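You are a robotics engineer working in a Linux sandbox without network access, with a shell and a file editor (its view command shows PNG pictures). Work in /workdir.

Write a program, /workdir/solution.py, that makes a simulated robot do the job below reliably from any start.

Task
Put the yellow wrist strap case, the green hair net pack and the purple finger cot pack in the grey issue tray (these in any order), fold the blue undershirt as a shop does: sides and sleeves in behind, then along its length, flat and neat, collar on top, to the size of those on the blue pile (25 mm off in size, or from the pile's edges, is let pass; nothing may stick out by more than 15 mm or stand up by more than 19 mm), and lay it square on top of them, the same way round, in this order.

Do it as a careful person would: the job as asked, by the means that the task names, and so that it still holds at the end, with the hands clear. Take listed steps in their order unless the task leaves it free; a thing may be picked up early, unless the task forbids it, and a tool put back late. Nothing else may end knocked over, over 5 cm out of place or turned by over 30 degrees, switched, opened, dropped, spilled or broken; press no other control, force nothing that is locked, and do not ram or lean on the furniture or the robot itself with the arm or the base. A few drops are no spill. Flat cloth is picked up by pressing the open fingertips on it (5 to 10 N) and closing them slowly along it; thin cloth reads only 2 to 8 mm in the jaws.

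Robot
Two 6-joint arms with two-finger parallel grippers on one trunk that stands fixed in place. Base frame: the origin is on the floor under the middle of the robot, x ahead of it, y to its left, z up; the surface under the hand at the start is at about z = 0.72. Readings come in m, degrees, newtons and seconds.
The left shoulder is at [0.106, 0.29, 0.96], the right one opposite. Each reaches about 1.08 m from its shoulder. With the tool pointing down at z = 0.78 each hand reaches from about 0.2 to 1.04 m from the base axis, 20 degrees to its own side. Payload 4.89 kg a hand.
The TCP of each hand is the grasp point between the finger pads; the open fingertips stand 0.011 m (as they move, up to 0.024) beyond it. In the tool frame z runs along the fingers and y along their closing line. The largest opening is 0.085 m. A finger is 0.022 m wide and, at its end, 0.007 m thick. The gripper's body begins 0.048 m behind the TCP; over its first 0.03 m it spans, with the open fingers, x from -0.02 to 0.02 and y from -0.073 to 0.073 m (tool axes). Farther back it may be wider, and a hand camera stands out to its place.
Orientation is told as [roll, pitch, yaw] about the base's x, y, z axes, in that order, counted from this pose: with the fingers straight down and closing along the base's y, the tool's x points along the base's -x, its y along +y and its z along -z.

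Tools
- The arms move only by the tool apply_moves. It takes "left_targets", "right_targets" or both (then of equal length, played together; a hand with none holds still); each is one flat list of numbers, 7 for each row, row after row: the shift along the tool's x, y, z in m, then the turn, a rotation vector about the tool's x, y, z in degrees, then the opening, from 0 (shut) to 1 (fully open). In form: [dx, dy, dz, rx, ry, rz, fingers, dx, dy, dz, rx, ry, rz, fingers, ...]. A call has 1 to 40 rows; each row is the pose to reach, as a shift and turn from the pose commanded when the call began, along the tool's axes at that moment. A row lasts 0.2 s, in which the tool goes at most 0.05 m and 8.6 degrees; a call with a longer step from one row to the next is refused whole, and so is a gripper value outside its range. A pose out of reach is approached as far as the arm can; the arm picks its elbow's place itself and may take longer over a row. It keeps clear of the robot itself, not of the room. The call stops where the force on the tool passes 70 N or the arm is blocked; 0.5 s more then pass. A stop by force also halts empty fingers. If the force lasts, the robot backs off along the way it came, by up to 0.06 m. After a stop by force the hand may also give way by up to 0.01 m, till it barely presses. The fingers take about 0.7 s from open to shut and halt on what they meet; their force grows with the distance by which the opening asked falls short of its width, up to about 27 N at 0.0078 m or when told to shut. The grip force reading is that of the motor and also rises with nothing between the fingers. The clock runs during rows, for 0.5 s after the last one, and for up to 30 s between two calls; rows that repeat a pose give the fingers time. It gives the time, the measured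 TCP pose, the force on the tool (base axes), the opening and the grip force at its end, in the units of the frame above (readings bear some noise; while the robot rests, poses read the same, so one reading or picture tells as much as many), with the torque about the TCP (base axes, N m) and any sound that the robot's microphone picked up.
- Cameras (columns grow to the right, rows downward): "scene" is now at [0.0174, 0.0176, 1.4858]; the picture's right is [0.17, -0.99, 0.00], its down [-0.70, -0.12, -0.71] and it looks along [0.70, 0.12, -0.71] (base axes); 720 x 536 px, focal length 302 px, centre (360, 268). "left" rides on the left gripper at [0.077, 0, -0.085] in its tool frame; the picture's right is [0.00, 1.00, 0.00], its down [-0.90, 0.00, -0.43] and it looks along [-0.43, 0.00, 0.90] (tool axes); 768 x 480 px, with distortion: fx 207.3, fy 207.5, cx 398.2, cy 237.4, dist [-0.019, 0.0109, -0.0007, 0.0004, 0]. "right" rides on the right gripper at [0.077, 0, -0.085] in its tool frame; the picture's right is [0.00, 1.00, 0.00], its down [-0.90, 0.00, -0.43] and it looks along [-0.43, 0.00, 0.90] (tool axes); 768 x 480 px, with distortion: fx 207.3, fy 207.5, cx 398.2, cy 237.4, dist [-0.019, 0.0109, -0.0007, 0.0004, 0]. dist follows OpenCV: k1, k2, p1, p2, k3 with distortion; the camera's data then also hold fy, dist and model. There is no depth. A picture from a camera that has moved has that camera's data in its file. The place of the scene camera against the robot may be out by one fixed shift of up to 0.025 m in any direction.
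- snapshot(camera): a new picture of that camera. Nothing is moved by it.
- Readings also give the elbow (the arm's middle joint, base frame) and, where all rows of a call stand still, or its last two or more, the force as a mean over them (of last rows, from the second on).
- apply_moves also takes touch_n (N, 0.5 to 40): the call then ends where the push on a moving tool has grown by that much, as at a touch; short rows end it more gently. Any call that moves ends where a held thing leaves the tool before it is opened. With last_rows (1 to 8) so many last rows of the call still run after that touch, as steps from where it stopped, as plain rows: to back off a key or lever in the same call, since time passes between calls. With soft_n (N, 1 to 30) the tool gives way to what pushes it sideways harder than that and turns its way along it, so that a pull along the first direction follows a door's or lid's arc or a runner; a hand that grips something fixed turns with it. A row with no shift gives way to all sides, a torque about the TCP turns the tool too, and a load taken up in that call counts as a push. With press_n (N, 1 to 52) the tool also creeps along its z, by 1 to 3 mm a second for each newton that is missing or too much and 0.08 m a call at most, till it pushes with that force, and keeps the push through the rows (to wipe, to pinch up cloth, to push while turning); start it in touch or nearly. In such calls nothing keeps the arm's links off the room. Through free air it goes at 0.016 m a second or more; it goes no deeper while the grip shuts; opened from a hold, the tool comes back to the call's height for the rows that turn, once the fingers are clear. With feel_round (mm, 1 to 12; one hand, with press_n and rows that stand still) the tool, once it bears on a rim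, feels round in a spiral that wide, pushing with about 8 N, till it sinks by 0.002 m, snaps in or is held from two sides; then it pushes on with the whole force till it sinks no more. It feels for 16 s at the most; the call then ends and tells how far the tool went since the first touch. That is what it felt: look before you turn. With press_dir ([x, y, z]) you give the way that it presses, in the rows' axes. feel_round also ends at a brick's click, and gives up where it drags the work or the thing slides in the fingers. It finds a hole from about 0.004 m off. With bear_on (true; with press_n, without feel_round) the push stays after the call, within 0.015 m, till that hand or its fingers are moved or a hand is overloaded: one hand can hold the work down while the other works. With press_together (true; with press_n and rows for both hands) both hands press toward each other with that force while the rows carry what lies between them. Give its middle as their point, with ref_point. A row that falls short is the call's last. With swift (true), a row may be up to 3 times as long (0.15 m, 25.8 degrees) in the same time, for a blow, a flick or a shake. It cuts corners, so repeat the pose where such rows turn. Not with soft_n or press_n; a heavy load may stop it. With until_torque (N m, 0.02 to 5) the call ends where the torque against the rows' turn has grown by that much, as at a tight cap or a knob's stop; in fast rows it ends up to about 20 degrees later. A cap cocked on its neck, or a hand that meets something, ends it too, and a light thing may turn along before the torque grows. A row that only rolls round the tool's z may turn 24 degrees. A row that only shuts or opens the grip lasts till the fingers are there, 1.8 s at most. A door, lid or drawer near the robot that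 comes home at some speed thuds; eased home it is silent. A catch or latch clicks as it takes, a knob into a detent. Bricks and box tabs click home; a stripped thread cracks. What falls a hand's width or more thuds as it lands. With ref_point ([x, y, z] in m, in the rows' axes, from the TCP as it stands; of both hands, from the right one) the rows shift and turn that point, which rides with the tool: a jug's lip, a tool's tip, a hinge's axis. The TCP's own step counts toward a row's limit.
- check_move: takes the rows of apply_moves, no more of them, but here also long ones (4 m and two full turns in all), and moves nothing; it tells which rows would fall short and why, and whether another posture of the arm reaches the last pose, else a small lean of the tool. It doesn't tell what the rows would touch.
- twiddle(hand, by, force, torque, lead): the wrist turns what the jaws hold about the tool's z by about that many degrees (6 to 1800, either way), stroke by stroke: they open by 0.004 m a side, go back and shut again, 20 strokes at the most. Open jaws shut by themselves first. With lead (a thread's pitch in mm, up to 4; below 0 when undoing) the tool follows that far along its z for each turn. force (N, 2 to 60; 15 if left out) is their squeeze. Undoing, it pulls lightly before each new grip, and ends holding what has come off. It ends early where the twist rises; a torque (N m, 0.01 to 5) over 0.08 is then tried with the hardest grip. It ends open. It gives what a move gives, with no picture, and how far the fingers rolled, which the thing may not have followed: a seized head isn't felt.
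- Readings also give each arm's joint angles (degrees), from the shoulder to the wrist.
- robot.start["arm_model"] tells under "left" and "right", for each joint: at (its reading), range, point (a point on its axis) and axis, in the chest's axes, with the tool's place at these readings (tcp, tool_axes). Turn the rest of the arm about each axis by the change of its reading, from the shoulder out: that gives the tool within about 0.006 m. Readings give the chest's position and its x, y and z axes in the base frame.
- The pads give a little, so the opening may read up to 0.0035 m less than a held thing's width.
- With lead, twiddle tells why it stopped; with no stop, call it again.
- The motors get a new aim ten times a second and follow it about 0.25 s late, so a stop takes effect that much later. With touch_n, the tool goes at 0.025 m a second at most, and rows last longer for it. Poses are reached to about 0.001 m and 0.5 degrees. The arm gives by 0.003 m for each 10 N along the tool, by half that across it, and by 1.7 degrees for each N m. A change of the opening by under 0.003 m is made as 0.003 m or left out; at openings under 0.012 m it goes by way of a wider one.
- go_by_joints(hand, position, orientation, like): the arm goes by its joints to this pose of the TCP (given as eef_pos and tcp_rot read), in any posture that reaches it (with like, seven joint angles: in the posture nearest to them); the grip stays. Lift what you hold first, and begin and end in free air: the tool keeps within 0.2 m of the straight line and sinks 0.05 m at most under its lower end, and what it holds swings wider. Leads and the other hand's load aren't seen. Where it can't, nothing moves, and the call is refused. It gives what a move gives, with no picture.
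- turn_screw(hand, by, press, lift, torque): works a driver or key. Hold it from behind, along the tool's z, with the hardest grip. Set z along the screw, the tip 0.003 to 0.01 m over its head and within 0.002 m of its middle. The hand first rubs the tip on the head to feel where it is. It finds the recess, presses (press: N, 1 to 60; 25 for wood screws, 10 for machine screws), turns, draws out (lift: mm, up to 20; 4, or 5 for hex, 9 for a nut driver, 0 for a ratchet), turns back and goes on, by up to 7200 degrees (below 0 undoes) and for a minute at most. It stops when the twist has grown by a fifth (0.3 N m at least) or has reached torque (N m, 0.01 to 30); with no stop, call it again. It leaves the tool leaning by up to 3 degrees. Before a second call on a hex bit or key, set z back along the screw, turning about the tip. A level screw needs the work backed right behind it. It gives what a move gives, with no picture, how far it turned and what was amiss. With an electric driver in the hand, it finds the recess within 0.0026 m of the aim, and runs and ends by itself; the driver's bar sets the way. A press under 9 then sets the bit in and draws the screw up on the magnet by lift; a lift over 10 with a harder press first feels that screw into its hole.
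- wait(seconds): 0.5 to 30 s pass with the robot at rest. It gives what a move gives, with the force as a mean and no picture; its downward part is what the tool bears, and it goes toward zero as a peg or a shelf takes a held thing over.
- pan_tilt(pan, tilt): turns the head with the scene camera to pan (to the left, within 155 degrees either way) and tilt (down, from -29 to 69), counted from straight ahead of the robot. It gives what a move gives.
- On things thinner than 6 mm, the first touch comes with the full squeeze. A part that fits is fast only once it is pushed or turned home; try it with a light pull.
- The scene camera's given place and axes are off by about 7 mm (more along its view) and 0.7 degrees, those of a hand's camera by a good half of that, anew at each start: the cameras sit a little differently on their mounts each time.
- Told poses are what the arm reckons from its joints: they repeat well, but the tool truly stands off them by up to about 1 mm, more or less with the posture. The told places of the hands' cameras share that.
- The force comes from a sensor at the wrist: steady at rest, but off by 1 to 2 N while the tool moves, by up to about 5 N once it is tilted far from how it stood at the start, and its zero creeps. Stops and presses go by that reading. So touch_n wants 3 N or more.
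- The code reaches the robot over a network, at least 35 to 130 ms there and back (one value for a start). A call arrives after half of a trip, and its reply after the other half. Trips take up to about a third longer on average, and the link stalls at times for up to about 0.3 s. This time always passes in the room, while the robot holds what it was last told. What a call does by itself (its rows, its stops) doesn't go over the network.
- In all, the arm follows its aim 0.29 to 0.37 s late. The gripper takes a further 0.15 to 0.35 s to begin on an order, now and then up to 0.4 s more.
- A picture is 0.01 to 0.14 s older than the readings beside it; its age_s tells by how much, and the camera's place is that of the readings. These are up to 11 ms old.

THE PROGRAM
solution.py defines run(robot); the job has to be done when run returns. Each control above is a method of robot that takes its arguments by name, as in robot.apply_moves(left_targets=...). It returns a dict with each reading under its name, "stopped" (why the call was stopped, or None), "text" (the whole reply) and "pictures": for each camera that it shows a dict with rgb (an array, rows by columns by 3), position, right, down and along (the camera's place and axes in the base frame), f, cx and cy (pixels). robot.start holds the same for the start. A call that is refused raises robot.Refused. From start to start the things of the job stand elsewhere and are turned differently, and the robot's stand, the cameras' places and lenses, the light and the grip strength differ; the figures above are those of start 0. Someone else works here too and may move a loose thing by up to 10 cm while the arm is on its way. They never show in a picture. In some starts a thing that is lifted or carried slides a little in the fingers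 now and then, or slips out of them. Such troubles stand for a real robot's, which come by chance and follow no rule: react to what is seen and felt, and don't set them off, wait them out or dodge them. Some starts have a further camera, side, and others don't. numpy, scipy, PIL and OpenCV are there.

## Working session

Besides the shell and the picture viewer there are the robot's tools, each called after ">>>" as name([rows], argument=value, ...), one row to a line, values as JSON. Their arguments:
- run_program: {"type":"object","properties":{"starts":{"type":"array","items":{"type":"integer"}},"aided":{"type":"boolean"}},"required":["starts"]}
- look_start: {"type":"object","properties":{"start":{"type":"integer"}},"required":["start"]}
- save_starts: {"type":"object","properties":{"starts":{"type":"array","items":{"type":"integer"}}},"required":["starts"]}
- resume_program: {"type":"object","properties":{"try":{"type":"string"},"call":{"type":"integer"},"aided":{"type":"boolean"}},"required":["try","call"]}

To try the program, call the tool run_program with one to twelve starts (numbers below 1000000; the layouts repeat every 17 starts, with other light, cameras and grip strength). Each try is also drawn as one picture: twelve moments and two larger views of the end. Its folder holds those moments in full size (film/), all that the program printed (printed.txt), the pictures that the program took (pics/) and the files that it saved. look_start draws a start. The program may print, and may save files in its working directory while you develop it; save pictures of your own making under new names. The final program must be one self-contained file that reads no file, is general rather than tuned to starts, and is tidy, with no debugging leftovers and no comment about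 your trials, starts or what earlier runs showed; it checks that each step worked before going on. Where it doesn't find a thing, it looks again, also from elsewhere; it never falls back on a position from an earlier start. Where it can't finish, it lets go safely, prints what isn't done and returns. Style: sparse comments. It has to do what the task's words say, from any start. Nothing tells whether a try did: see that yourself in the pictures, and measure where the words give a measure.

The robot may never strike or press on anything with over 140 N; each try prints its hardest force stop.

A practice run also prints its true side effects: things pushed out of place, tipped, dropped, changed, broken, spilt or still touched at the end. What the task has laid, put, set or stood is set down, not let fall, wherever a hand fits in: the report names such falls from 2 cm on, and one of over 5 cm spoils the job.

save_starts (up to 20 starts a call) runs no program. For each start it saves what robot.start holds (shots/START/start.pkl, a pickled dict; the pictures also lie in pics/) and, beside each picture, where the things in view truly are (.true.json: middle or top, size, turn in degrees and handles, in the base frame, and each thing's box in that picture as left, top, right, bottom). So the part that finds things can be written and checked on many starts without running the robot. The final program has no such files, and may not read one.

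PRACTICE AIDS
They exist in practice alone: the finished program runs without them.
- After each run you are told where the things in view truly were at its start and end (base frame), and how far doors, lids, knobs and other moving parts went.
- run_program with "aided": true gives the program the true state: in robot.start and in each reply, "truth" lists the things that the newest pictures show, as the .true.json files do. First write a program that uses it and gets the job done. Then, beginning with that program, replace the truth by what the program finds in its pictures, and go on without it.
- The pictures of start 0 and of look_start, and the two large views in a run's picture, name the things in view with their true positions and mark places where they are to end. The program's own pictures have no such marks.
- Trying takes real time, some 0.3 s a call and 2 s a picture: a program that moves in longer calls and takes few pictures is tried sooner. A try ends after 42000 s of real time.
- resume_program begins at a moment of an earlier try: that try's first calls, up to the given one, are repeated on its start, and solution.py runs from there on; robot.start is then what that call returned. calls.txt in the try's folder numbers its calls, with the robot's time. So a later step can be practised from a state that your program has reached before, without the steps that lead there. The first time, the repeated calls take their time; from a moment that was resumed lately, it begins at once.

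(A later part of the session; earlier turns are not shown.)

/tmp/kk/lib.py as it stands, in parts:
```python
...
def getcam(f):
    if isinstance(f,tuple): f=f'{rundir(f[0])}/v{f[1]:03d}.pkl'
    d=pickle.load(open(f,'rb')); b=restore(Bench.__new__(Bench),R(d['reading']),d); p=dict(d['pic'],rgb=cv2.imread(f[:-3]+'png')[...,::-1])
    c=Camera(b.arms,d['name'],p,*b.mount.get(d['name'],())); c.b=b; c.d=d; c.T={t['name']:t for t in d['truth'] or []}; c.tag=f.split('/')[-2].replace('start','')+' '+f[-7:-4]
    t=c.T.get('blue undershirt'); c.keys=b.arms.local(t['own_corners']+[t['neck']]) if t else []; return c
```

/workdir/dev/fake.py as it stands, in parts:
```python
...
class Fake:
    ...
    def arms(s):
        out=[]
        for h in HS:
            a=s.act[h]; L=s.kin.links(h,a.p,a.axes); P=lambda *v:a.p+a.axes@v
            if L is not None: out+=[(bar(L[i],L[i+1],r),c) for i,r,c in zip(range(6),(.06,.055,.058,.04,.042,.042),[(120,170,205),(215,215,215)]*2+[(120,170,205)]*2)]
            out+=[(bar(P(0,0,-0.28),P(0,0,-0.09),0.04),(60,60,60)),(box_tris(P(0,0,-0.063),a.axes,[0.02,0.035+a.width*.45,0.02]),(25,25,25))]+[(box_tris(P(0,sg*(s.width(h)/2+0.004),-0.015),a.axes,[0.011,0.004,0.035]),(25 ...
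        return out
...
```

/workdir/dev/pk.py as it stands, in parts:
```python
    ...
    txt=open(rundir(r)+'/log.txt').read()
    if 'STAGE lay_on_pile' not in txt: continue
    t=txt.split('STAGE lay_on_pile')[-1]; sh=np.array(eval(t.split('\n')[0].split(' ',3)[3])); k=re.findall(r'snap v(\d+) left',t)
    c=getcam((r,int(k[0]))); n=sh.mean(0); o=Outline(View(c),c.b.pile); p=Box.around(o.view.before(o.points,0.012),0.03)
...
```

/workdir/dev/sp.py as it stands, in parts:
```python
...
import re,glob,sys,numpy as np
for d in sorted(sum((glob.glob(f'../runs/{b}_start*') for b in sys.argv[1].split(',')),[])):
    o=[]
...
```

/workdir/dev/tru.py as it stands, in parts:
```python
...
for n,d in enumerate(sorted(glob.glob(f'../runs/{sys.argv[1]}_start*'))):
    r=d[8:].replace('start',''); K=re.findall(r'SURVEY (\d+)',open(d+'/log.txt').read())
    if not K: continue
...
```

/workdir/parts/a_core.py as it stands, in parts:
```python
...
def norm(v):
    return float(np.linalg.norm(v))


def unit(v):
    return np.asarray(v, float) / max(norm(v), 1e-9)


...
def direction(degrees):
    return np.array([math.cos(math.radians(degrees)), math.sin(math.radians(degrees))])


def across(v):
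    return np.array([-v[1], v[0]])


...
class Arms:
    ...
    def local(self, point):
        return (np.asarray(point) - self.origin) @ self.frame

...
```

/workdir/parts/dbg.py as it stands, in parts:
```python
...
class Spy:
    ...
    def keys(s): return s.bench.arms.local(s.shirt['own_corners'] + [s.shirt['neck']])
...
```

View /workdir/v/a.png

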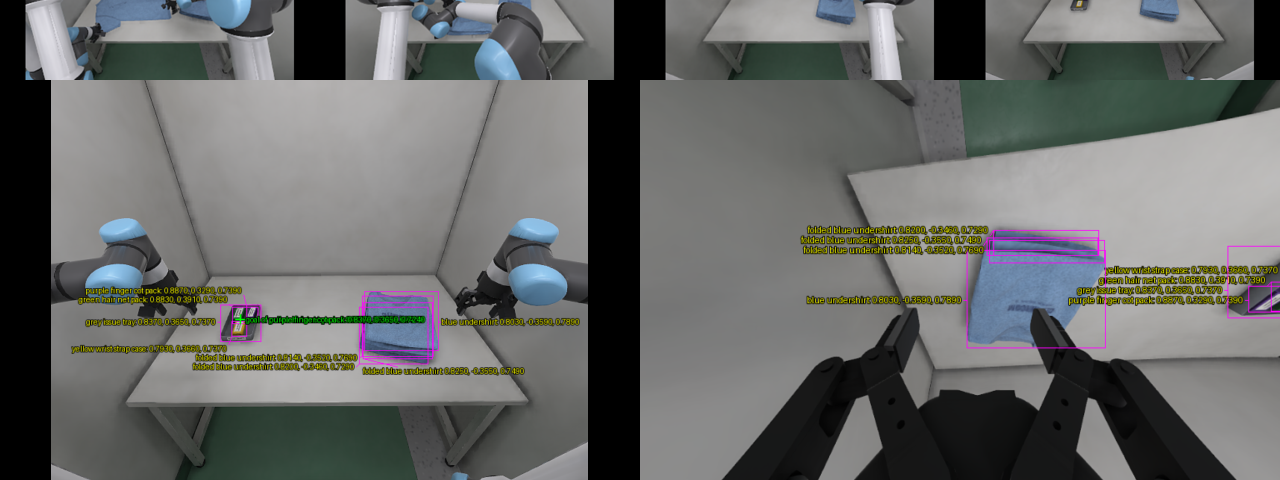

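>>> run_program(starts=[107], aided=true)

```text
start 107: the program ran to its end; ended at 82 s after 63 calls; force stops 0; side effects: none; picture: runs/069_start107/film.png
truly, at the start (base frame, m): yellow wrist strap case middle [0.743, 0.415, 0.733], turned -63.0 degrees; tray top [0.896, 0.268, 0.724], turned -85.0 degrees; green hair net pack middle [0.649, 0.282, 0.735], turned -124.0 degrees; purple finger cot pack middle [0.504, 0.321, 0.735], turned -98.0 degrees; blue undershirt middle [0.655, 0.014, 0.759], its own corners (two of the hem, then the upper outer ends) [[0.535, 0.071, 0.722], [0.611, 0.038, 0.722], [0.635, -0.052, 0.721], [0.588, 0.143, 0.721]], the middle of its top edge [0.774, -0.007, 0.722], 14% lying open
truly, at the end (base frame, m): yellow wrist strap case middle [0.743, 0.415, 0.733], turned -63.0 degrees; tray top [0.896, 0.268, 0.724], turned -85.0 degrees; green hair net pack middle [0.649, 0.282, 0.735], turned -124.0 degrees; purple finger cot pack middle [0.504, 0.321, 0.735], turned -98.0 degrees; blue undershirt middle [0.655, 0.014, 0.759], its own corners (two of the hem, then the upper outer ends) [[0.535, 0.071, 0.722], [0.611, 0.038, 0.722], [0.635, -0.052, 0.721], [0.588, 0.143, 0.721]], the middle of its top edge [0.774, -0.007, 0.722], 14% lying open; folded blue undershirt middle [0.755, -0.399, 0.769], turned -96.0 degrees; folded blue undershirt middle [0.771, -0.406, 0.749], turned -95.0 degrees; folded blue undershirt middle [0.765, -0.402, 0.729], turned -98.0 degrees
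wall 13:02:52
```

```bash
cd /workdir && grep -E "PROBE|PILE|FAIL" runs/069*/log.txt
```

```text
PILE [ 0.28618146 -0.39862598] -5.797943115234375 0.34039480590820315 0.2711078186035156 0.05818404861360718 [ 0.2935 -0.398 ] -6.0
PROBE (0.19, 0.12) False 0.0456
PROBE (0.18, 0.12) False 0.0459
PROBE (0.17, 0.12) False 0.0461
PROBE (0.16, 0.12) True 0.0528
PROBE (0.15, 0.12) True 0.0577
PROBE (0.18, 0) True 0.0534
PROBE (0.165, 0) True 0.0575
PROBE (0.15, 0) True 0.0577
PROBE (0.11, 0) True 0.058
PROBE (-0.188, 0) False 0.0457
PROBE (-0.181, 0) True 0.0485
PROBE (-0.174, 0) True 0.0551
PROBE (-0.167, 0) True 0.0574
PROBE (0, 0.146) False 0.0463
PROBE (0, 0.139) True 0.051
PROBE (0, 0.132) True 0.0576
PROBE (0, 0.125) True 0.0576
PROBE (0, -0.146) False 0.0466
PROBE (0, -0.139) True 0.0515
PROBE (0, -0.132) True 0.0571
PROBE (0, -0.125) True 0.0573
```

```bash
cd /workdir/dev && cat > ln.py <<'EOF'
"""ln.py batches: true lengths of the packet on the table and on the pile"""
from lib import *
import re
def shape(c):
    t=c.T['blue undershirt']; C=c.b.arms.local(t['corners'])[:,:2]; N=c.keys[4,:2]; u=unit(N-C.mean(0)); C=C[np.argsort(C@u)]; C=np.vstack([q[np.argsort(q@across(u))] for q in (C[:2],C[2:])]); u=unit(C[2:].mean(0)-C[:2].mean(0))
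    return C,N,np.array([(N-C[:2].mean(0))@u,(C[2]-C[0])@u,(C[3]-C[1])@u,norm(C[0]-C[1]),norm(C[2]-C[3])])*1000
A=[]
for d in sorted(sum((glob.glob(f'../runs/{b}_start*') for b in sys.argv[1].split(',')),[])):
    r=d[8:].replace('start',''); t=[s for s in open(d+'/log.txt').read().split('STAGE lay_on_pile')[1:] if 'SURVEY' in s]
    if not t: continue
    t=t[-1].split('INJECT')[0].split('STAGE take_off')[0]; c0=getcam((r,int(re.findall(r'snap v(\d+) left',t)[0]))); c=getcam((r,int(re.findall(r'SURVEY (\d+)',t)[-1])-1)); p=c.b.pile
    C,N,m=shape(c); F=np.array([direction(p.yaw),direction(p.yaw+90)]).T; C=(C-p.xy)@F*1000; N=(N-p.xy)@F*1000
    A.append(np.r_[shape(c0)[2],m,C.ravel(),N,p.yaw,p.xy*100]); print(r.ljust(7),('%4d'*5+' |'+'%4d'*5+' |'+' %4d,%4d'*5+' | %3d %d,%d')%tuple(A[-1].round()))
for f in (np.mean,np.std): print(' '*7,('%4d'*5+' |'+'%4d'*5+' |'+' %4d,%4d'*5+' | %3d %d,%d')%tuple(f(A,0).round()))
print('neck-fold, right, left side, fold width, shoulder width (table | pile) | near R, near L, far R, far L, neck | pile')
EOF
python ln.py 067,068
```

```text
067_100  327 317 313 271 266 | 315 317 319 275 265 | -146,-148 -160, 127  170,-135  159, 129  161,   3 |  14 28,-38
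067_101  328 318 311 268 275 | 309 301 312 270 270 | -146,-138 -150, 132  155,-138  161, 132  160,  14 | -16 31,-31
067_102  317 307 307 268 262 | 308 316 303 267 271 | -151,-135 -161, 132  165,-130  142, 141  151,  23 | -18 11,-42
067_104  333 331 318 267 257 | 312 311 305 266 267 | -151,-143 -146, 123  160,-148  158, 119  164,  11 | -12 19,-36
067_90   329 310 318 264 278 | 304 304 303 269 276 | -150,-136 -146, 133  154,-139  157, 136  156,  18 |  -5 29,-39
067_92   333 314 324 260 274 | 308 297 302 266 260 | -158,-134 -157, 132  139,-128  145, 132  150,  18 |   1 21,-44
067_93   327 318 305 264 282 | 319 303 325 270 274 | -143,-142 -161, 127  159,-139  164, 134  166,  15 | -18 23,-41
067_94   334 325 318 269 266 | 314 313 301 278 281 | -172,-146 -178, 133  141,-143  123, 137  138,   8 | -16 18,-41
067_95   328 304 320 260 275 | 296 318 275 288 288 | -142,-146 -131, 142  176,-137  144, 149  159,  25 |   8 23,-49
067_96   335 319 330 267 259 | 320 311 310 269 260 | -157,-141 -167, 128  153,-135  142, 125  158,   0 |  18 33,-43
067_97   331 316 322 270 266 | 307 298 297 277 276 | -143,-151 -153, 126  154,-132  144, 143  158,  24 |  14 22,-49
068_105  334 326 314 270 276 | 317 305 314 272 284 | -140,-153 -160, 119  165,-147  154, 136  166,  15 |   2 23,-43
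068_106  329 318 310 262 276 | 307 311 296 279 277 | -154,-137 -149, 142  157,-139  147, 138  155,  23 |   0 27,-43
068_107  330 314 312 271 284 | 314 315 311 269 268 | -156,-131 -153, 138  159,-141  158, 127  160,  16 |  -7 29,-39
068_108  328 308 321 271 280 | 311 316 299 276 275 | -150,-136 -148, 140  167,-139  151, 136  162,  17 |   3 32,-37
068_109  334 316 330 270 263 | 323 309 318 281 261 | -155,-152 -168, 129  154,-142  150, 119  162,   0 |  -1 21,-43
068_110  329 319 312 280 268 | 309 309 309 281 281 | -143,-159 -160, 122  166,-143  148, 138  156,  16 | -18 27,-37
068_112  327 317 310 273 271 | 309 309 307 270 268 | -125,-158 -149, 111  183,-135  157, 131  170,  12 |   7 23,-49
068_113  331 315 319 271 275 | 320 312 315 271 272 | -136,-173 -163,  97  174,-143  151, 128  168,   7 |  18 32,-44
068_117  333 317 321 261 276 | 321 307 314 281 276 | -144,-168 -163, 112  162,-147  150, 129  166,   4 |  14 28,-38
068_118  330 320 316 253 267 | 314 307 312 279 269 | -143,-153 -155, 126  163,-139  157, 130  164,  12 | -15 32,-31
         330 317 317 267 271 | 312 309 307 274 272 | -148,-147 -156, 127  161,-139  150, 133  160,  13 |  -1 25,-41
           4   6   7   6   7 |   6   6  10   6   7 |    9,  11   10,  11   10,   5    9,   7    7,   7 |  12 5,5
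neck-fold, right, left side, fold width, shoulder width (table | pile) | near R, near L, far R, far L, neck | pile
```

```bash
cd /workdir && ls && wc -l parts/*.py && cat mk.sh && cat dev/m0.py dev/m1.py && cat parts/a_core.py
```

```text
__pycache__
dev
mk.sh
old
parts
parts_bak_049
parts_bak_056
parts_bak_057
parts_bak_061
parts_bak_063
parts_bak_065
parts_bak_067
pics
runs
shots
solution.py
start0
v
  323 parts/a_core.py
  393 parts/b_see.py
  345 parts/d_bench.py
   65 parts/dbg.py
  243 parts/e_cloth.py
  417 parts/f_shirt.py
   54 parts/g_run.py
 1840 total
(cat parts/?_*.py parts/dbg.py; python dev/states.py; for n in "$@"; do cat dev/$n.py; done) > solution.py; python -m py_compile solution.py
STAGES=['trail','take_hem','hang_by_hem','take_neck','fold_far_side','fold_near_side','fold_length','lay_on_pile','smooth']
def chain(robot,first,last='smooth',arg=None):
    s=Shirt(begin(robot))
    for n in STAGES[STAGES.index(first):STAGES.index(last)+1]: arg=getattr(s,n)(*([] if arg is None else [arg]))
    return s
def _stage(n,f):
    def g(s,*a):
        s.arms.play(); _log('STAGE',n,'t',s.arms.reading['time_s'],a[0].round(4).tolist() if n=='lay_on_pile' else None); return f(s,*a)
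    return g
for _n in STAGES+['take_off_pile','put_down']: setattr(Shirt,_n,_stage(_n,getattr(Shirt,_n)))
_fal=Shirt.fold_and_lay
def _spyfal(s): _log('STATE',s.bench.robot.state()); return _fal(s)
Shirt.fold_and_lay=_spyfal
def _tinit(s,*a): _log('TROUBLE',type(s).__name__,*a,*[f'{q.name}:{q.lineno}' for q in _tb.extract_stack()[-5:-1]])
Trouble.__init__=_tinit
ROUNDS=4
_smooth=Shirt.smooth
def _nosmooth(s):
    try: _smooth(s)
    except Trouble: pass
Shirt.smooth=_nosmooth
@logged
def run(robot):
    r=Spy(robot); j=Job(r); r.bench=j.bench; j.do()
import contextlib
import functools
import itertools
import math

import cv2
import numpy as np
from scipy import ndimage, optimize
from scipy.spatial import cKDTree
from scipy.spatial.distance import cdist
from scipy.spatial.transform import Rotation

HANDS = ("left", "right")
SIDE = {"left": 1, "right": -1}
OTHER = {"left": "right", "right": "left"}
UP = np.array([0.0, 0.0, 1.0])
SPAN = np.array([-1.0, 1.0])
TOOL_DOWN = np.diag([-1.0, 1.0, -1.0])
CUBE = np.array([[x, y, z] for z in (1, -1) for x, y in ((-1, 1), (-1, -1), (1, -1), (1, 1))], float)
JAW = 0.085
TABLE_HEIGHT, TABLE_WIDTH, WALL_GAP = 0.72, 1.4, 0.012
UPPER_ARM, FOREARM, WRIST_OFFSET, WRIST_LINK, TOOL_LINK = 0.425, 0.392, 0.134, 0.1, 0.242


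class Trouble(Exception):
    """A step did not work."""


class Missed(Trouble):
    """A grip found no cloth, so the shirt still lies as it did."""


# ---------------------------------------------------------------- geometry

def norm(v):
    return float(np.linalg.norm(v))


def unit(v):
    return np.asarray(v, float) / max(norm(v), 1e-9)


def heading(v):
    return math.degrees(math.atan2(v[1], v[0]))


def direction(degrees):
    return np.array([math.cos(math.radians(degrees)), math.sin(math.radians(degrees))])


def across(v):
    return np.array([-v[1], v[0]])


def wrap(angle, period=360.0):
    return (angle + period / 2) % period - period / 2


def at(xy, z):
    return np.array([xy[0], xy[1], z], float)


def turn(axis, degrees):
    return Rotation.from_rotvec(unit(axis) * degrees, degrees=True).as_matrix()


def tool(yaw=0.0, lean=0.0):
    """Fingers down, then tipped by `lean` toward the heading `yaw`; the jaws close across it."""
    return turn(UP, yaw) @ turn([0, 1, 0], -lean) @ TOOL_DOWN


def tip_drop(axes, width):
    """How far the lowest point of the fingers lies under the TCP."""
    reach = 0.0245 - 0.057 + math.sqrt(0.057 ** 2 - (width / 2 - 0.005) ** 2)
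    return reach * -axes[2, 2] + 0.011 * abs(axes[2, 0]) + width / 2 * abs(axes[2, 1])


# ---------------------------------------------------------------- arms

class Pose:
    def __init__(self, p, axes, width):
        self.p, self.axes, self.width = np.array(p, float), axes, width

    def but(self, p=None, axes=None, width=None, by=0.0):
        return Pose(np.add(self.p if p is None else p, by),
                    self.axes if axes is None else axes,
                    self.width if width is None else width)

    def yaw(self):
        x, y, _ = self.axes.T
        return heading([y[1] - x[0], -y[0] - x[1]])

    def turn_to(self, other):
        return Rotation.from_matrix(self.axes.T @ other.axes).as_rotvec(degrees=True)

    def spin_to(self, other):
        """The tipping of the fingers (about x and y) and then the roll about them that lead to the other pose."""
        z = self.axes.T @ other.axes[:, 2]
        tipping = unit(np.cross(UP, z)) * heading([z[2], norm(z[:2])])
        return tipping + UP * heading(other.axes[:, 0] @ self.axes @ turn(tipping, norm(tipping)))

    def toward(self, other, f, spin):
        return Pose(self.p + (other.p - self.p) * f,
                    self.axes @ turn(at(spin, 0), norm(spin[:2]) * f) @ turn(UP, spin[2] * f),
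                    self.width + (other.width - self.width) * f)

    def solids(self, slack=0.0):
        """The gripper as boxes, each given by its corners."""
        half, tip = self.width / 2, tip_drop(TOOL_DOWN, self.width)
        parts = (([0, half + 0.005, tip - 0.019], [0.0125, 0.007, 0.021]),
                 ([0, half + 0.011, tip - 0.027], [0.011, 0.008, 0.02]),
                 ([0, half + 0.018, tip - 0.056], [0.018, 0.017, 0.019]),
                 ([0, half * 0.7 + 0.022, tip - 0.08], [0.02, 0.03, 0.016]),
                 ([0, 0.015, -0.08], [0.034, 0.025, 0.012]))
        return [self.p + (np.multiply(middle, [1, side, 1]) + CUBE * np.add(size, slack)) @ self.axes.T
                for side in (1, -1) for middle, size in parts]


class Arms:
    """Queues rows for both hands, in the table's frame: x from its front edge, z from its top."""

    def __init__(self, robot):
        self.robot = robot
        self.reading = robot.start
        self.walls, self.obstacles = SPAN * math.inf, []
        self.clear()
        self.set_frame(UP * TABLE_HEIGHT, np.eye(3))

    def clear(self):
        self.queue = {h: [] for h in HANDS}

    def set_frame(self, origin, frame):
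        self.origin, self.frame = origin, frame
        chest = np.array(self.reading["chest position"])
        self.base = {h: self.local(chest + [0.06, 0.42 * SIDE[h], 0.0]) for h in HANDS}
        self.sent = {h: self.measured(h) for h in HANDS}

    def local(self, point):
        return (np.asarray(point) - self.origin) @ self.frame

    def measured(self, hand):
        axes = Rotation.from_euler("xyz", self.reading[hand + "_tcp_rot"], degrees=True).as_matrix()
        return Pose(self.local(self.reading[hand + "_eef_pos"]), self.frame.T @ axes @ TOOL_DOWN,
                    min(self.width(hand), JAW))

    def width(self, hand):
        return self.reading[hand + "_gripper_width"]

    def squeezes(self, hand):
        return self.reading[hand + "_finger_force"] > 4 and self.width(hand) > self.pose(hand).width + 0.0003

    def force(self, hand):
        return self.reading[hand + "_wrist_force"] @ self.frame

    def pose(self, hand):
        return self.queue[hand][-1] if self.queue[hand] else self.sent[hand]

    def bearing(self, hand, xy):
        """Heading of the arm's plane when the hand stands over xy."""
        v = np.asarray(xy)[:2] - self.base[hand][:2]
        return heading(v) + SIDE[hand] * math.degrees(math.asin(min(1.0, WRIST_OFFSET / norm(v))))

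    def links(self, hand, p, axes, slack=1.0):
        """The arm's joints from the shoulder to the TCP, or None if the pose is out of reach."""
        base, side, z = self.base[hand], SIDE[hand], axes[:, 2]
        wrist = p - TOOL_LINK * z
        if norm((wrist - base)[:2]) < 0.2:
            return None
        out = at(direction(self.bearing(hand, wrist)), 0)
        pitch = at(across(out), 0)
        if abs(z @ pitch) > 0.94:
            return None
        link = unit(np.cross(z, pitch))
        knuckle = wrist - WRIST_LINK * link
        r, h = (knuckle - base) @ out, knuckle[2] - base[2]
        cos = (r * r + h * h - UPPER_ARM ** 2 - FOREARM ** 2) / (2 * UPPER_ARM * FOREARM)
        if not -0.88 - 0.03 * slack < cos < 0.975 + 0.024 * slack:
            return None
        bend = math.acos(cos)
        lift = math.atan2(r, h) - math.atan2(FOREARM * math.sin(bend), UPPER_ARM + FOREARM * cos)
        nod = math.degrees(lift + bend + math.atan2(link[2], link @ out))
        if not (-1.6 < lift < 1.9 and -60 < nod < 268 + 6 * slack and axes[:, 0] @ link < 0.985):
            return None
        elbow = base + UPPER_ARM * (out * math.sin(lift) + UP * math.cos(lift))
        inward = -side * WRIST_OFFSET * pitch
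        return np.array([base, base + inward, elbow + inward, elbow, knuckle - inward, knuckle, wrist, p])

    def roll(self, hand, pose):
        z = pose.axes[:, 2]
        link = np.cross(z, at(direction(self.bearing(hand, pose.p - TOOL_LINK * z) + 90), 0))
        return heading([-pose.axes[:, 0] @ link, pose.axes[:, 1] @ link])

    def reaches(self, hand, pose):
        if self.links(hand, pose.p, pose.axes, 0.0) is None:
            return False
        balls = self.balls(hand, pose)
        return self.wall_gap(balls) > 0.016 and (balls[:80, 2] - balls[:80, 3]).min() > 0

    def overlap(self, pose, steepness=10.0):
        """How far the gripper would have to rise to clear the obstacles, whose sides count as slopes."""
        points = np.vstack(pose.solids())
        return max([(box.height - steepness * (box.outside(points) - 0.015).clip(0) - points[:, 2]).max()
                    for box in self.obstacles] + [-1.0])

    def wall_gap(self, balls):
        return ((self.walls - balls[:, 1:2]) * SPAN - balls[:, 3:]).min()

    def balls(self, hand, pose):
        """The arm as a chain of balls (x, y, z, radius), or None if the pose is out of reach."""
        links = self.links(hand, pose.p, pose.axes)
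        if links is None:
            return None
        base, shoulder, upper, elbow, fore, knuckle, wrist, _ = links
        beyond = lambda a, b: a + 0.028 * unit(a - b)
        on_tool = lambda *v: pose.p + pose.axes @ v
        half = 0.035 + pose.width / 5
        starts, ends, radii = map(np.array, zip(
            (base, beyond(shoulder, base), 0.06), (shoulder, upper, 0.058), (beyond(upper, elbow), elbow, 0.06),
            (elbow, fore, 0.042), (beyond(fore, knuckle), knuckle, 0.042), (beyond(knuckle, wrist), wrist, 0.042),
            (on_tool(0, 0, -0.27), on_tool(0, 0, -0.1), 0.042),
            (on_tool(0.04, 0, -0.12), on_tool(0.08, 0, -0.095), 0.022),
            (on_tool(0, -half, -0.075), on_tool(0, half, -0.075), 0.024),
            (on_tool(0, 0, -0.05), on_tool(0, 0, 0.01), 0.015)))
        return np.c_[np.linspace(starts, ends, 10, axis=1).reshape(-1, 3), np.repeat(radii, 10)]

    def gap(self, poses, walls=True):
        """Free space between the arms and to the walls; negative also if a pose is out of reach."""
        a, b = (self.balls(h, poses[h]) for h in HANDS)
        if a is None or b is None:
            return -1.0
        between = (cdist(a[:, :3], b[:, :3]) - a[:, 3:] - b[:, 3]).min()
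        return min(between, self.wall_gap(a), self.wall_gap(b)) if walls else between

    def go(self, goals, speed=0.5, rows=1):
        """Queues straight moves that begin and end together."""
        if len(goals) > 1:
            self.level()
        spins = {}
        for hand, goal in goals.items():
            start = self.pose(hand)
            spins[hand] = start.spin_to(goal)
            if abs(self.roll(hand, goal) - self.roll(hand, start) - spins[hand][2]) > 180:
                spins[hand][2] -= math.copysign(360, spins[hand][2])
            rows = max(rows, math.ceil(norm(goal.p - start.p) / (0.2 * speed)),
                       math.ceil(norm(spins[hand]) / (8.4 if speed < 0.25 else 20)))
        for hand, goal in goals.items():
            start = self.pose(hand)
            self.queue[hand] += [start.toward(goal, (i + 1) / rows, spins[hand]) for i in range(rows)]

    def move(self, hand, p=None, axes=None, width=None, by=0.0, speed=0.5, rows=1):
        self.go({hand: self.pose(hand).but(p, axes, width, by)}, speed, rows)

    def clearance(self):
        """The least gap between the arms over the queued rows."""
        return min((self.gap({h: (self.queue[h][row:] + [self.pose(h)])[0] for h in HANDS})
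                    for row in range(max(map(len, self.queue.values())))), default=1.0)

    def travel(self, goals, speed=0.6):
        """Queues a way through free air on which the arms keep apart."""
        self.level()
        before, best = self.queue, (-math.inf, None)
        singly = [{h: goal} for h, goal in goals.items()]
        upright = {}
        for hand, goal in goals.items():
            middle = (self.pose(hand).p + goal.p) / 2
            out = (middle - self.base[hand])[:2]
            middle = at(self.base[hand][:2] + unit(out) * np.clip(norm(out), 0.5, 0.75), max(middle[2], 0.2))
            upright[hand] = Pose(middle, tool(self.bearing(hand, middle)), goal.width)
        for way in ([goals], singly, singly[::-1], [upright, goals], [upright] + singly, [upright] + singly[::-1]):
            self.queue = {h: list(rows) for h, rows in before.items()}
            for leg in way:
                self.go(leg, speed)
                self.level()
            best = max(best, (self.clearance(), self.queue), key=lambda b: b[0])
            if best[0] > min(0.03, self.gap(self.sent), self.gap({h: self.pose(h) for h in HANDS})) - 0.002:
                break
        self.queue = best[1]

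    def settle(self, goals):
        """Runs what is queued and comes to rest in these poses."""
        for _ in range(2):
            self.travel(goals)
            self.level(1)
            if not self.play():
                return
        raise Trouble("a move was stopped")

    def level(self, extra=0):
        count = max(map(len, self.queue.values())) + extra
        for hand in HANDS:
            self.queue[hand] += [self.pose(hand)] * (count - len(self.queue[hand]))

    def play(self, **options):
        """Runs the queued rows; gives the reason if they were stopped."""
        hands = [h for h in HANDS if self.queue[h]]
        self.level()
        clearance, queue = self.clearance(), self.queue
        self.clear()
        if clearance < min(0.006, self.gap(self.sent) - 0.002):
            raise Trouble("a move is out of reach or brings the arms too close together")
        for first in range(0, len(queue["left"]), 40):
            call, swift = dict(options), False
            for hand in hands:
                start, poses = self.sent[hand], queue[hand][first:first + 40]
                call[hand + "_targets"] = [
                    float(x) for q in poses
                    for x in (*(start.axes.T @ (q.p - start.p)), *start.turn_to(q), np.clip(q.width / JAW, 0, 1))]
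                swift |= any(norm(b.p - a.p) > 0.0495 or norm(a.turn_to(b)) > 8.5
                             for a, b in zip([start] + poses, poses))
            if swift:
                call["swift"] = True
            self.reading = self.robot.apply_moves(**call)
            stopped = self.reading["stopped"]
            for hand in hands:
                aim, real = queue[hand][first:first + 40][-1], self.measured(hand)
                if norm(aim.turn_to(real)) > 4:
                    aim = real.but(width=aim.width)
                elif stopped or "press_n" in options or norm(aim.p - real.p) > 0.02:
                    aim = aim.but(real.p)
                self.sent[hand] = aim
            if stopped:
                return stopped
        return None
```

```bash
cd /workdir && cat parts/e_cloth.py
```

```text
# ---------------------------------------------------------------- handling cloth

PRESS, GIVE = 8.0, 0.0003
FINGERTIP = 0.024
EXTRA_TILTS = sorted(itertools.product(itertools.product((0, -12, 12, -26, 26), repeat=2), repeat=2), key=norm)


def retried(step):
    """Repeats a step whose grip finds no cloth."""
    def attempt(*args):
        for _ in range(2):
            with contextlib.suppress(Missed):
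                return step(*args)
        return step(*args)
    return attempt


class Hands:
    """Picks up, carries and lets go of cloth. Points are those of the fingertips."""

    def __init__(self, arms):
        self.arms = arms

    def tip(self, hand):
        pose = self.arms.pose(hand)
        return pose.p + FINGERTIP * pose.axes[:, 2]

    def span(self):
        return norm(self.tip("left") - self.tip("right"))

    def yaw(self, hand):
        return self.arms.pose(hand).yaw()

    def eased(self, hand, tip, axes, width):
        """The pose with the fingertips there that leans the least from these axes, or None."""
        outward = at(direction(self.arms.bearing(hand, tip)), 0)
        for lean in sorted(range(-48, 91, 3), key=abs):
            leaning = turn(np.cross(outward, UP), lean) @ axes
            pose = Pose(tip - FINGERTIP * leaning[:, 2], leaning, width)
            if leaning[2, 2] < tip[2] - 0.5 and all(self.arms.reaches(hand, pose.but(by=m * outward)) for m in SPAN * 0.012):
                return pose
        return None

    def carrying(self, hand, tip, yaw, tilt=(0.0, 0.0), width=0.0):
        """`tilt` tips the fingers that way by that many degrees, as far as the walls allow."""
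        for aside in (0, 15, 30, 45) if np.abs(self.arms.walls - tip[1]).min() < 0.4 else (0,):
            lean = np.add(tilt, [0, aside * SIDE[hand]])
            pose = self.eased(hand, np.array(tip), turn(at(-across(lean), 0), norm(lean)) @ tool(yaw), width)
            if pose:
                return pose
        return None

    def haul(self, goals, speed=0.24):
        """Queues straight moves, raised where they pass the tray or the pile."""
        arms = self.arms
        if None in goals.values():
            raise Trouble("the hands do not reach far enough to handle the shirt")
        arms.level()
        first = len(arms.queue["left"])
        arms.go(goals, speed)
        for hand in goals:
            arms.queue[hand][first:] = map(self.raised, arms.queue[hand][first:])

    def raised(self, pose):
        sunk = tip_drop(pose.axes, pose.width) - pose.p[2]
        return pose.but(by=max(0.0, sunk, self.arms.overlap(pose, 1.5) + 0.004) * UP)

    def carry(self, left, right, speed=0.24, tilt=0.0, splay=0.0):
        """Moves both hands, their jaws square to the line between them, tipped forward and inward."""
        line, best = heading(np.subtract(right, left)), (-math.inf, {"left": None})

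        @functools.cache
        def option(hand, extra):
            tip, inward = left if hand == "left" else right, at(SIDE[hand] * direction(line), 0)
            attitude = (self.yaw(hand) + wrap(line - self.yaw(hand), 90),
                        np.broadcast_to(tilt, 2)[HANDS.index(hand)] * direction(line + 90) + splay * inward[:2] + extra)
            pose = self.carrying(hand, tip, *attitude)
            if pose and pose.axes[:, 2] @ inward > 0:
                pose = self.carrying(hand, tip + FINGERTIP * (pose.axes[:, 2] @ inward) * inward, *attitude)
            return pose and self.raised(pose)

        for extras in EXTRA_TILTS:
            poses = {h: option(h, extra) for h, extra in zip(HANDS, extras)}
            if all(poses.values()):
                best = max(best, (self.arms.gap(poses, False), poses), key=lambda b: b[0])
            if best[0] > 0.025:
                break
        self.haul(best[1], speed)

    def free(self, hand, pose):
        return self.arms.reaches(hand, pose.but(by=-0.01 * UP)) and self.arms.overlap(pose) < 0.008

    def touching(self, hand, xy, yaw, width, floor=0.0):
        for spin, lean in itertools.product((0, 25, -25, 50, -50, 90, -90), (0, 10, -10, 20, -20, 30, -30, 40, -40)):
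            axes = tool(yaw + spin, lean)
            pose = Pose(at(xy - 0.02 * axes[:2, 2], floor - 0.0005 + tip_drop(axes, width)), axes, width)
            if self.free(hand, pose) and self.arms.reaches(hand, pose.but(by=0.085 * UP)):
                return pose
        raise Trouble(f"the {hand} hand cannot get at the cloth at {np.round(xy, 2)}")

    def descend(self, poses):
        arms = self.arms
        arms.go({h: pose.but(by=0.008 * UP) for h, pose in poses.items()}, 0.16)
        arms.go(poses)

    def press(self, poses):
        """Sets the open fingertips down; gives the poses in which they press hard enough."""
        arms = self.arms
        arms.travel({h: pose.but(by=0.085 * UP) for h, pose in poses.items()})
        self.descend(poses)
        for _ in range(5):
            arms.play()
            missing = {h: PRESS - arms.force(h)[2] for h in poses}
            pressed = {h: arms.pose(h).but(by=-GIVE * missing[h] * UP) for h in poses}
            if max(missing.values()) < 3:
                break
            arms.go(pressed)
        return pressed

    def pinch(self, poses):
        """Presses the open fingertips on flat cloth and shuts them along it."""
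        arms, pressed = self.arms, self.press(poses)
        for part in (0.8, 0.5, 0.0) if max(pose.width for pose in poses.values()) > 0.052 else (0.0,):
            for hand, pose in pressed.items():
                rise = tip_drop(pose.axes, pose.width * part) - tip_drop(pose.axes, pose.width)
                arms.move(hand, pose.p + rise * UP, width=pose.width * part)
        self.check_grip(poses, poses)

    def slide(self, hand, xy, way, yaw, floor):
        """Slides what lies under the open fingertips."""
        arms = self.arms
        arms.go(self.press({hand: self.touching(hand, xy, yaw, 0.07, floor)}))
        arms.move(hand, by=at(way, 0), speed=0.1)
        arms.play(press_n=PRESS, press_dir=(-UP @ arms.pose(hand).axes).tolist())
        arms.move(hand, by=0.06 * UP, speed=0.2)

    def scooping(self, hand, corner, headings, depth=0.04, thickness=0.005, floor=0.0):
        """Ways in which one fingertip stays on the cloth while the other sweeps its corner up against it."""
        ways, corner = [], np.maximum(corner, [0.026, -1])
        for rank, inward in enumerate(headings):
            for lean in (0, 10, -10, 20, -20):
                poses = []
                for width in np.linspace(depth + 0.012, 0.7 * thickness, 5):
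                    tilt = math.degrees(math.asin(min(thickness / width, 0.57)))
                    cos, sin = direction(tilt)
                    axes = turn(at(direction(inward - 90), 0), tilt) @ tool(wrap(inward + 90, 180), lean)
                    middle = at(corner + direction(inward) * (depth - width * cos / 2),
                                floor - 0.0015 + (0.007 + width / 2) * sin + 0.011 * abs(axes[2, 0]))
                    poses.append(Pose(middle - tip_drop(TOOL_DOWN, width) * axes[:, 2], axes, width))
                upright = self.carrying(hand, middle + 0.006 * UP, poses[0].yaw(), lean * direction(poses[0].yaw()))
                if upright and all(self.free(hand, pose) for pose in poses):
                    poses[-1].width = 0.0
                    ways.append((abs(lean) + 12 * rank, [poses[0].but(by=0.07 * UP)] + poses + [upright]))
        if not ways:
            raise Trouble(f"the {hand} hand cannot get at the corner at {np.round(corner, 2)}")
        return ways

    def scoop(self, options):
        """One hand after the other scoops and stands upright again, in ways that leave room between the arms."""
        arms = self.arms

        def cost(choice):
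            poses, gap = {h: arms.pose(h) for h in HANDS} | {h: way[0] for h, (_, way) in zip(options, choice)}, 0.03
            for hand, (_, way) in zip(options, choice):
                for poses[hand] in (way[0], *way[-2:]):
                    gap = min(gap, arms.gap(poses, False))
            return sum(rank for rank, _ in choice) - 2000 * gap

        ways = {h: way for h, (_, way) in zip(options, min(itertools.product(*options.values()), key=cost))}
        arms.travel({h: way[0] for h, way in ways.items()})
        for hand, way in ways.items():
            self.descend({hand: way[1]})
            arms.level(1)
            for pose in way[2:-1]:
                arms.go({hand: pose}, rows=2)
            self.check_grip([hand], ways)
            arms.go({hand: way[-1]}, 0.2)
            arms.level()

    def holds(self, hand):
        return self.arms.pose(hand).width == 0 and self.arms.width(hand) >= 0.0008

    def check(self, hands=HANDS):
        """Runs what is queued, and makes sure that these hands hold cloth."""
        arms = self.arms
        stopped = arms.play()
        if max(map(arms.width, hands)) > 0.012:
            arms.level(2)
            arms.play()
        if stopped or not all(map(self.holds, hands)):
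            raise Trouble("a move was stopped" if stopped else "the cloth is not in the jaws")

    def check_grip(self, hands, to_open):
        try:
            self.check(hands)
        except Trouble as trouble:
            self.release(to_open)
            raise Missed(trouble) from None

    def stretch(self, least, most):
        """Draws the hands apart till the cloth between them is taut; gives its length."""
        for _ in range(2):
            line = self.tip("left") - self.tip("right")
            self.check()
            step = unit(line) * (most - norm(line)) / 2
            self.arms.go({h: self.arms.pose(h).but(by=step * SIDE[h]) for h in HANDS}, 0.2)
            self.arms.play(touch_n=3)
            if self.span() > least:
                return self.span()
        raise Trouble("the hands do not hold the shirt by its ends")

    def tension(self):
        return (self.arms.force("right") - self.arms.force("left")) @ unit(self.tip("left") - self.tip("right")) / 2

    def glide(self, ways, width, speed):
        """Shifts the fingertips as far as they reach; the hands keep their attitude where they can."""
        def goal(hand, way):
            for tip in np.linspace(self.tip(hand) + way, self.tip(hand), 5):
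                pose = (self.eased(hand, tip, self.arms.pose(hand).axes, width)
                        or self.carrying(hand, tip, self.yaw(hand), width=width))
                if pose:
                    return pose
            return None

        self.haul({h: goal(h, way) for h, way in ways.items()}, speed)

    def release(self, hands=HANDS):
        """Opens, draws the fingers out from under the cloth and lifts them."""
        arms = self.arms
        arms.level()
        arms.go({h: arms.pose(h).but(width=0.035, by=0.012 * abs(arms.pose(h).axes[2, 1]) * UP) for h in hands})
        self.glide({h: at(-0.05 * arms.pose(h).axes[:, 2], 0.008) for h in hands}, 0.035, 0.15)
        self.glide({h: 0.075 * UP for h in hands}, 0.035, 0.24)
        arms.level()

    def wipe_off(self, hands, way):
        """Lets go of an edge and strokes it flat with the inner fingers."""
        arms = self.arms
        arms.go({h: arms.pose(h).but(width=arms.width(h) + 0.01) for h in hands})
        self.glide({h: way + 0.012 * abs(arms.pose(h).axes[2, 1]) * UP for h in hands}, 0.028, 0.08)
        self.release(hands)
```

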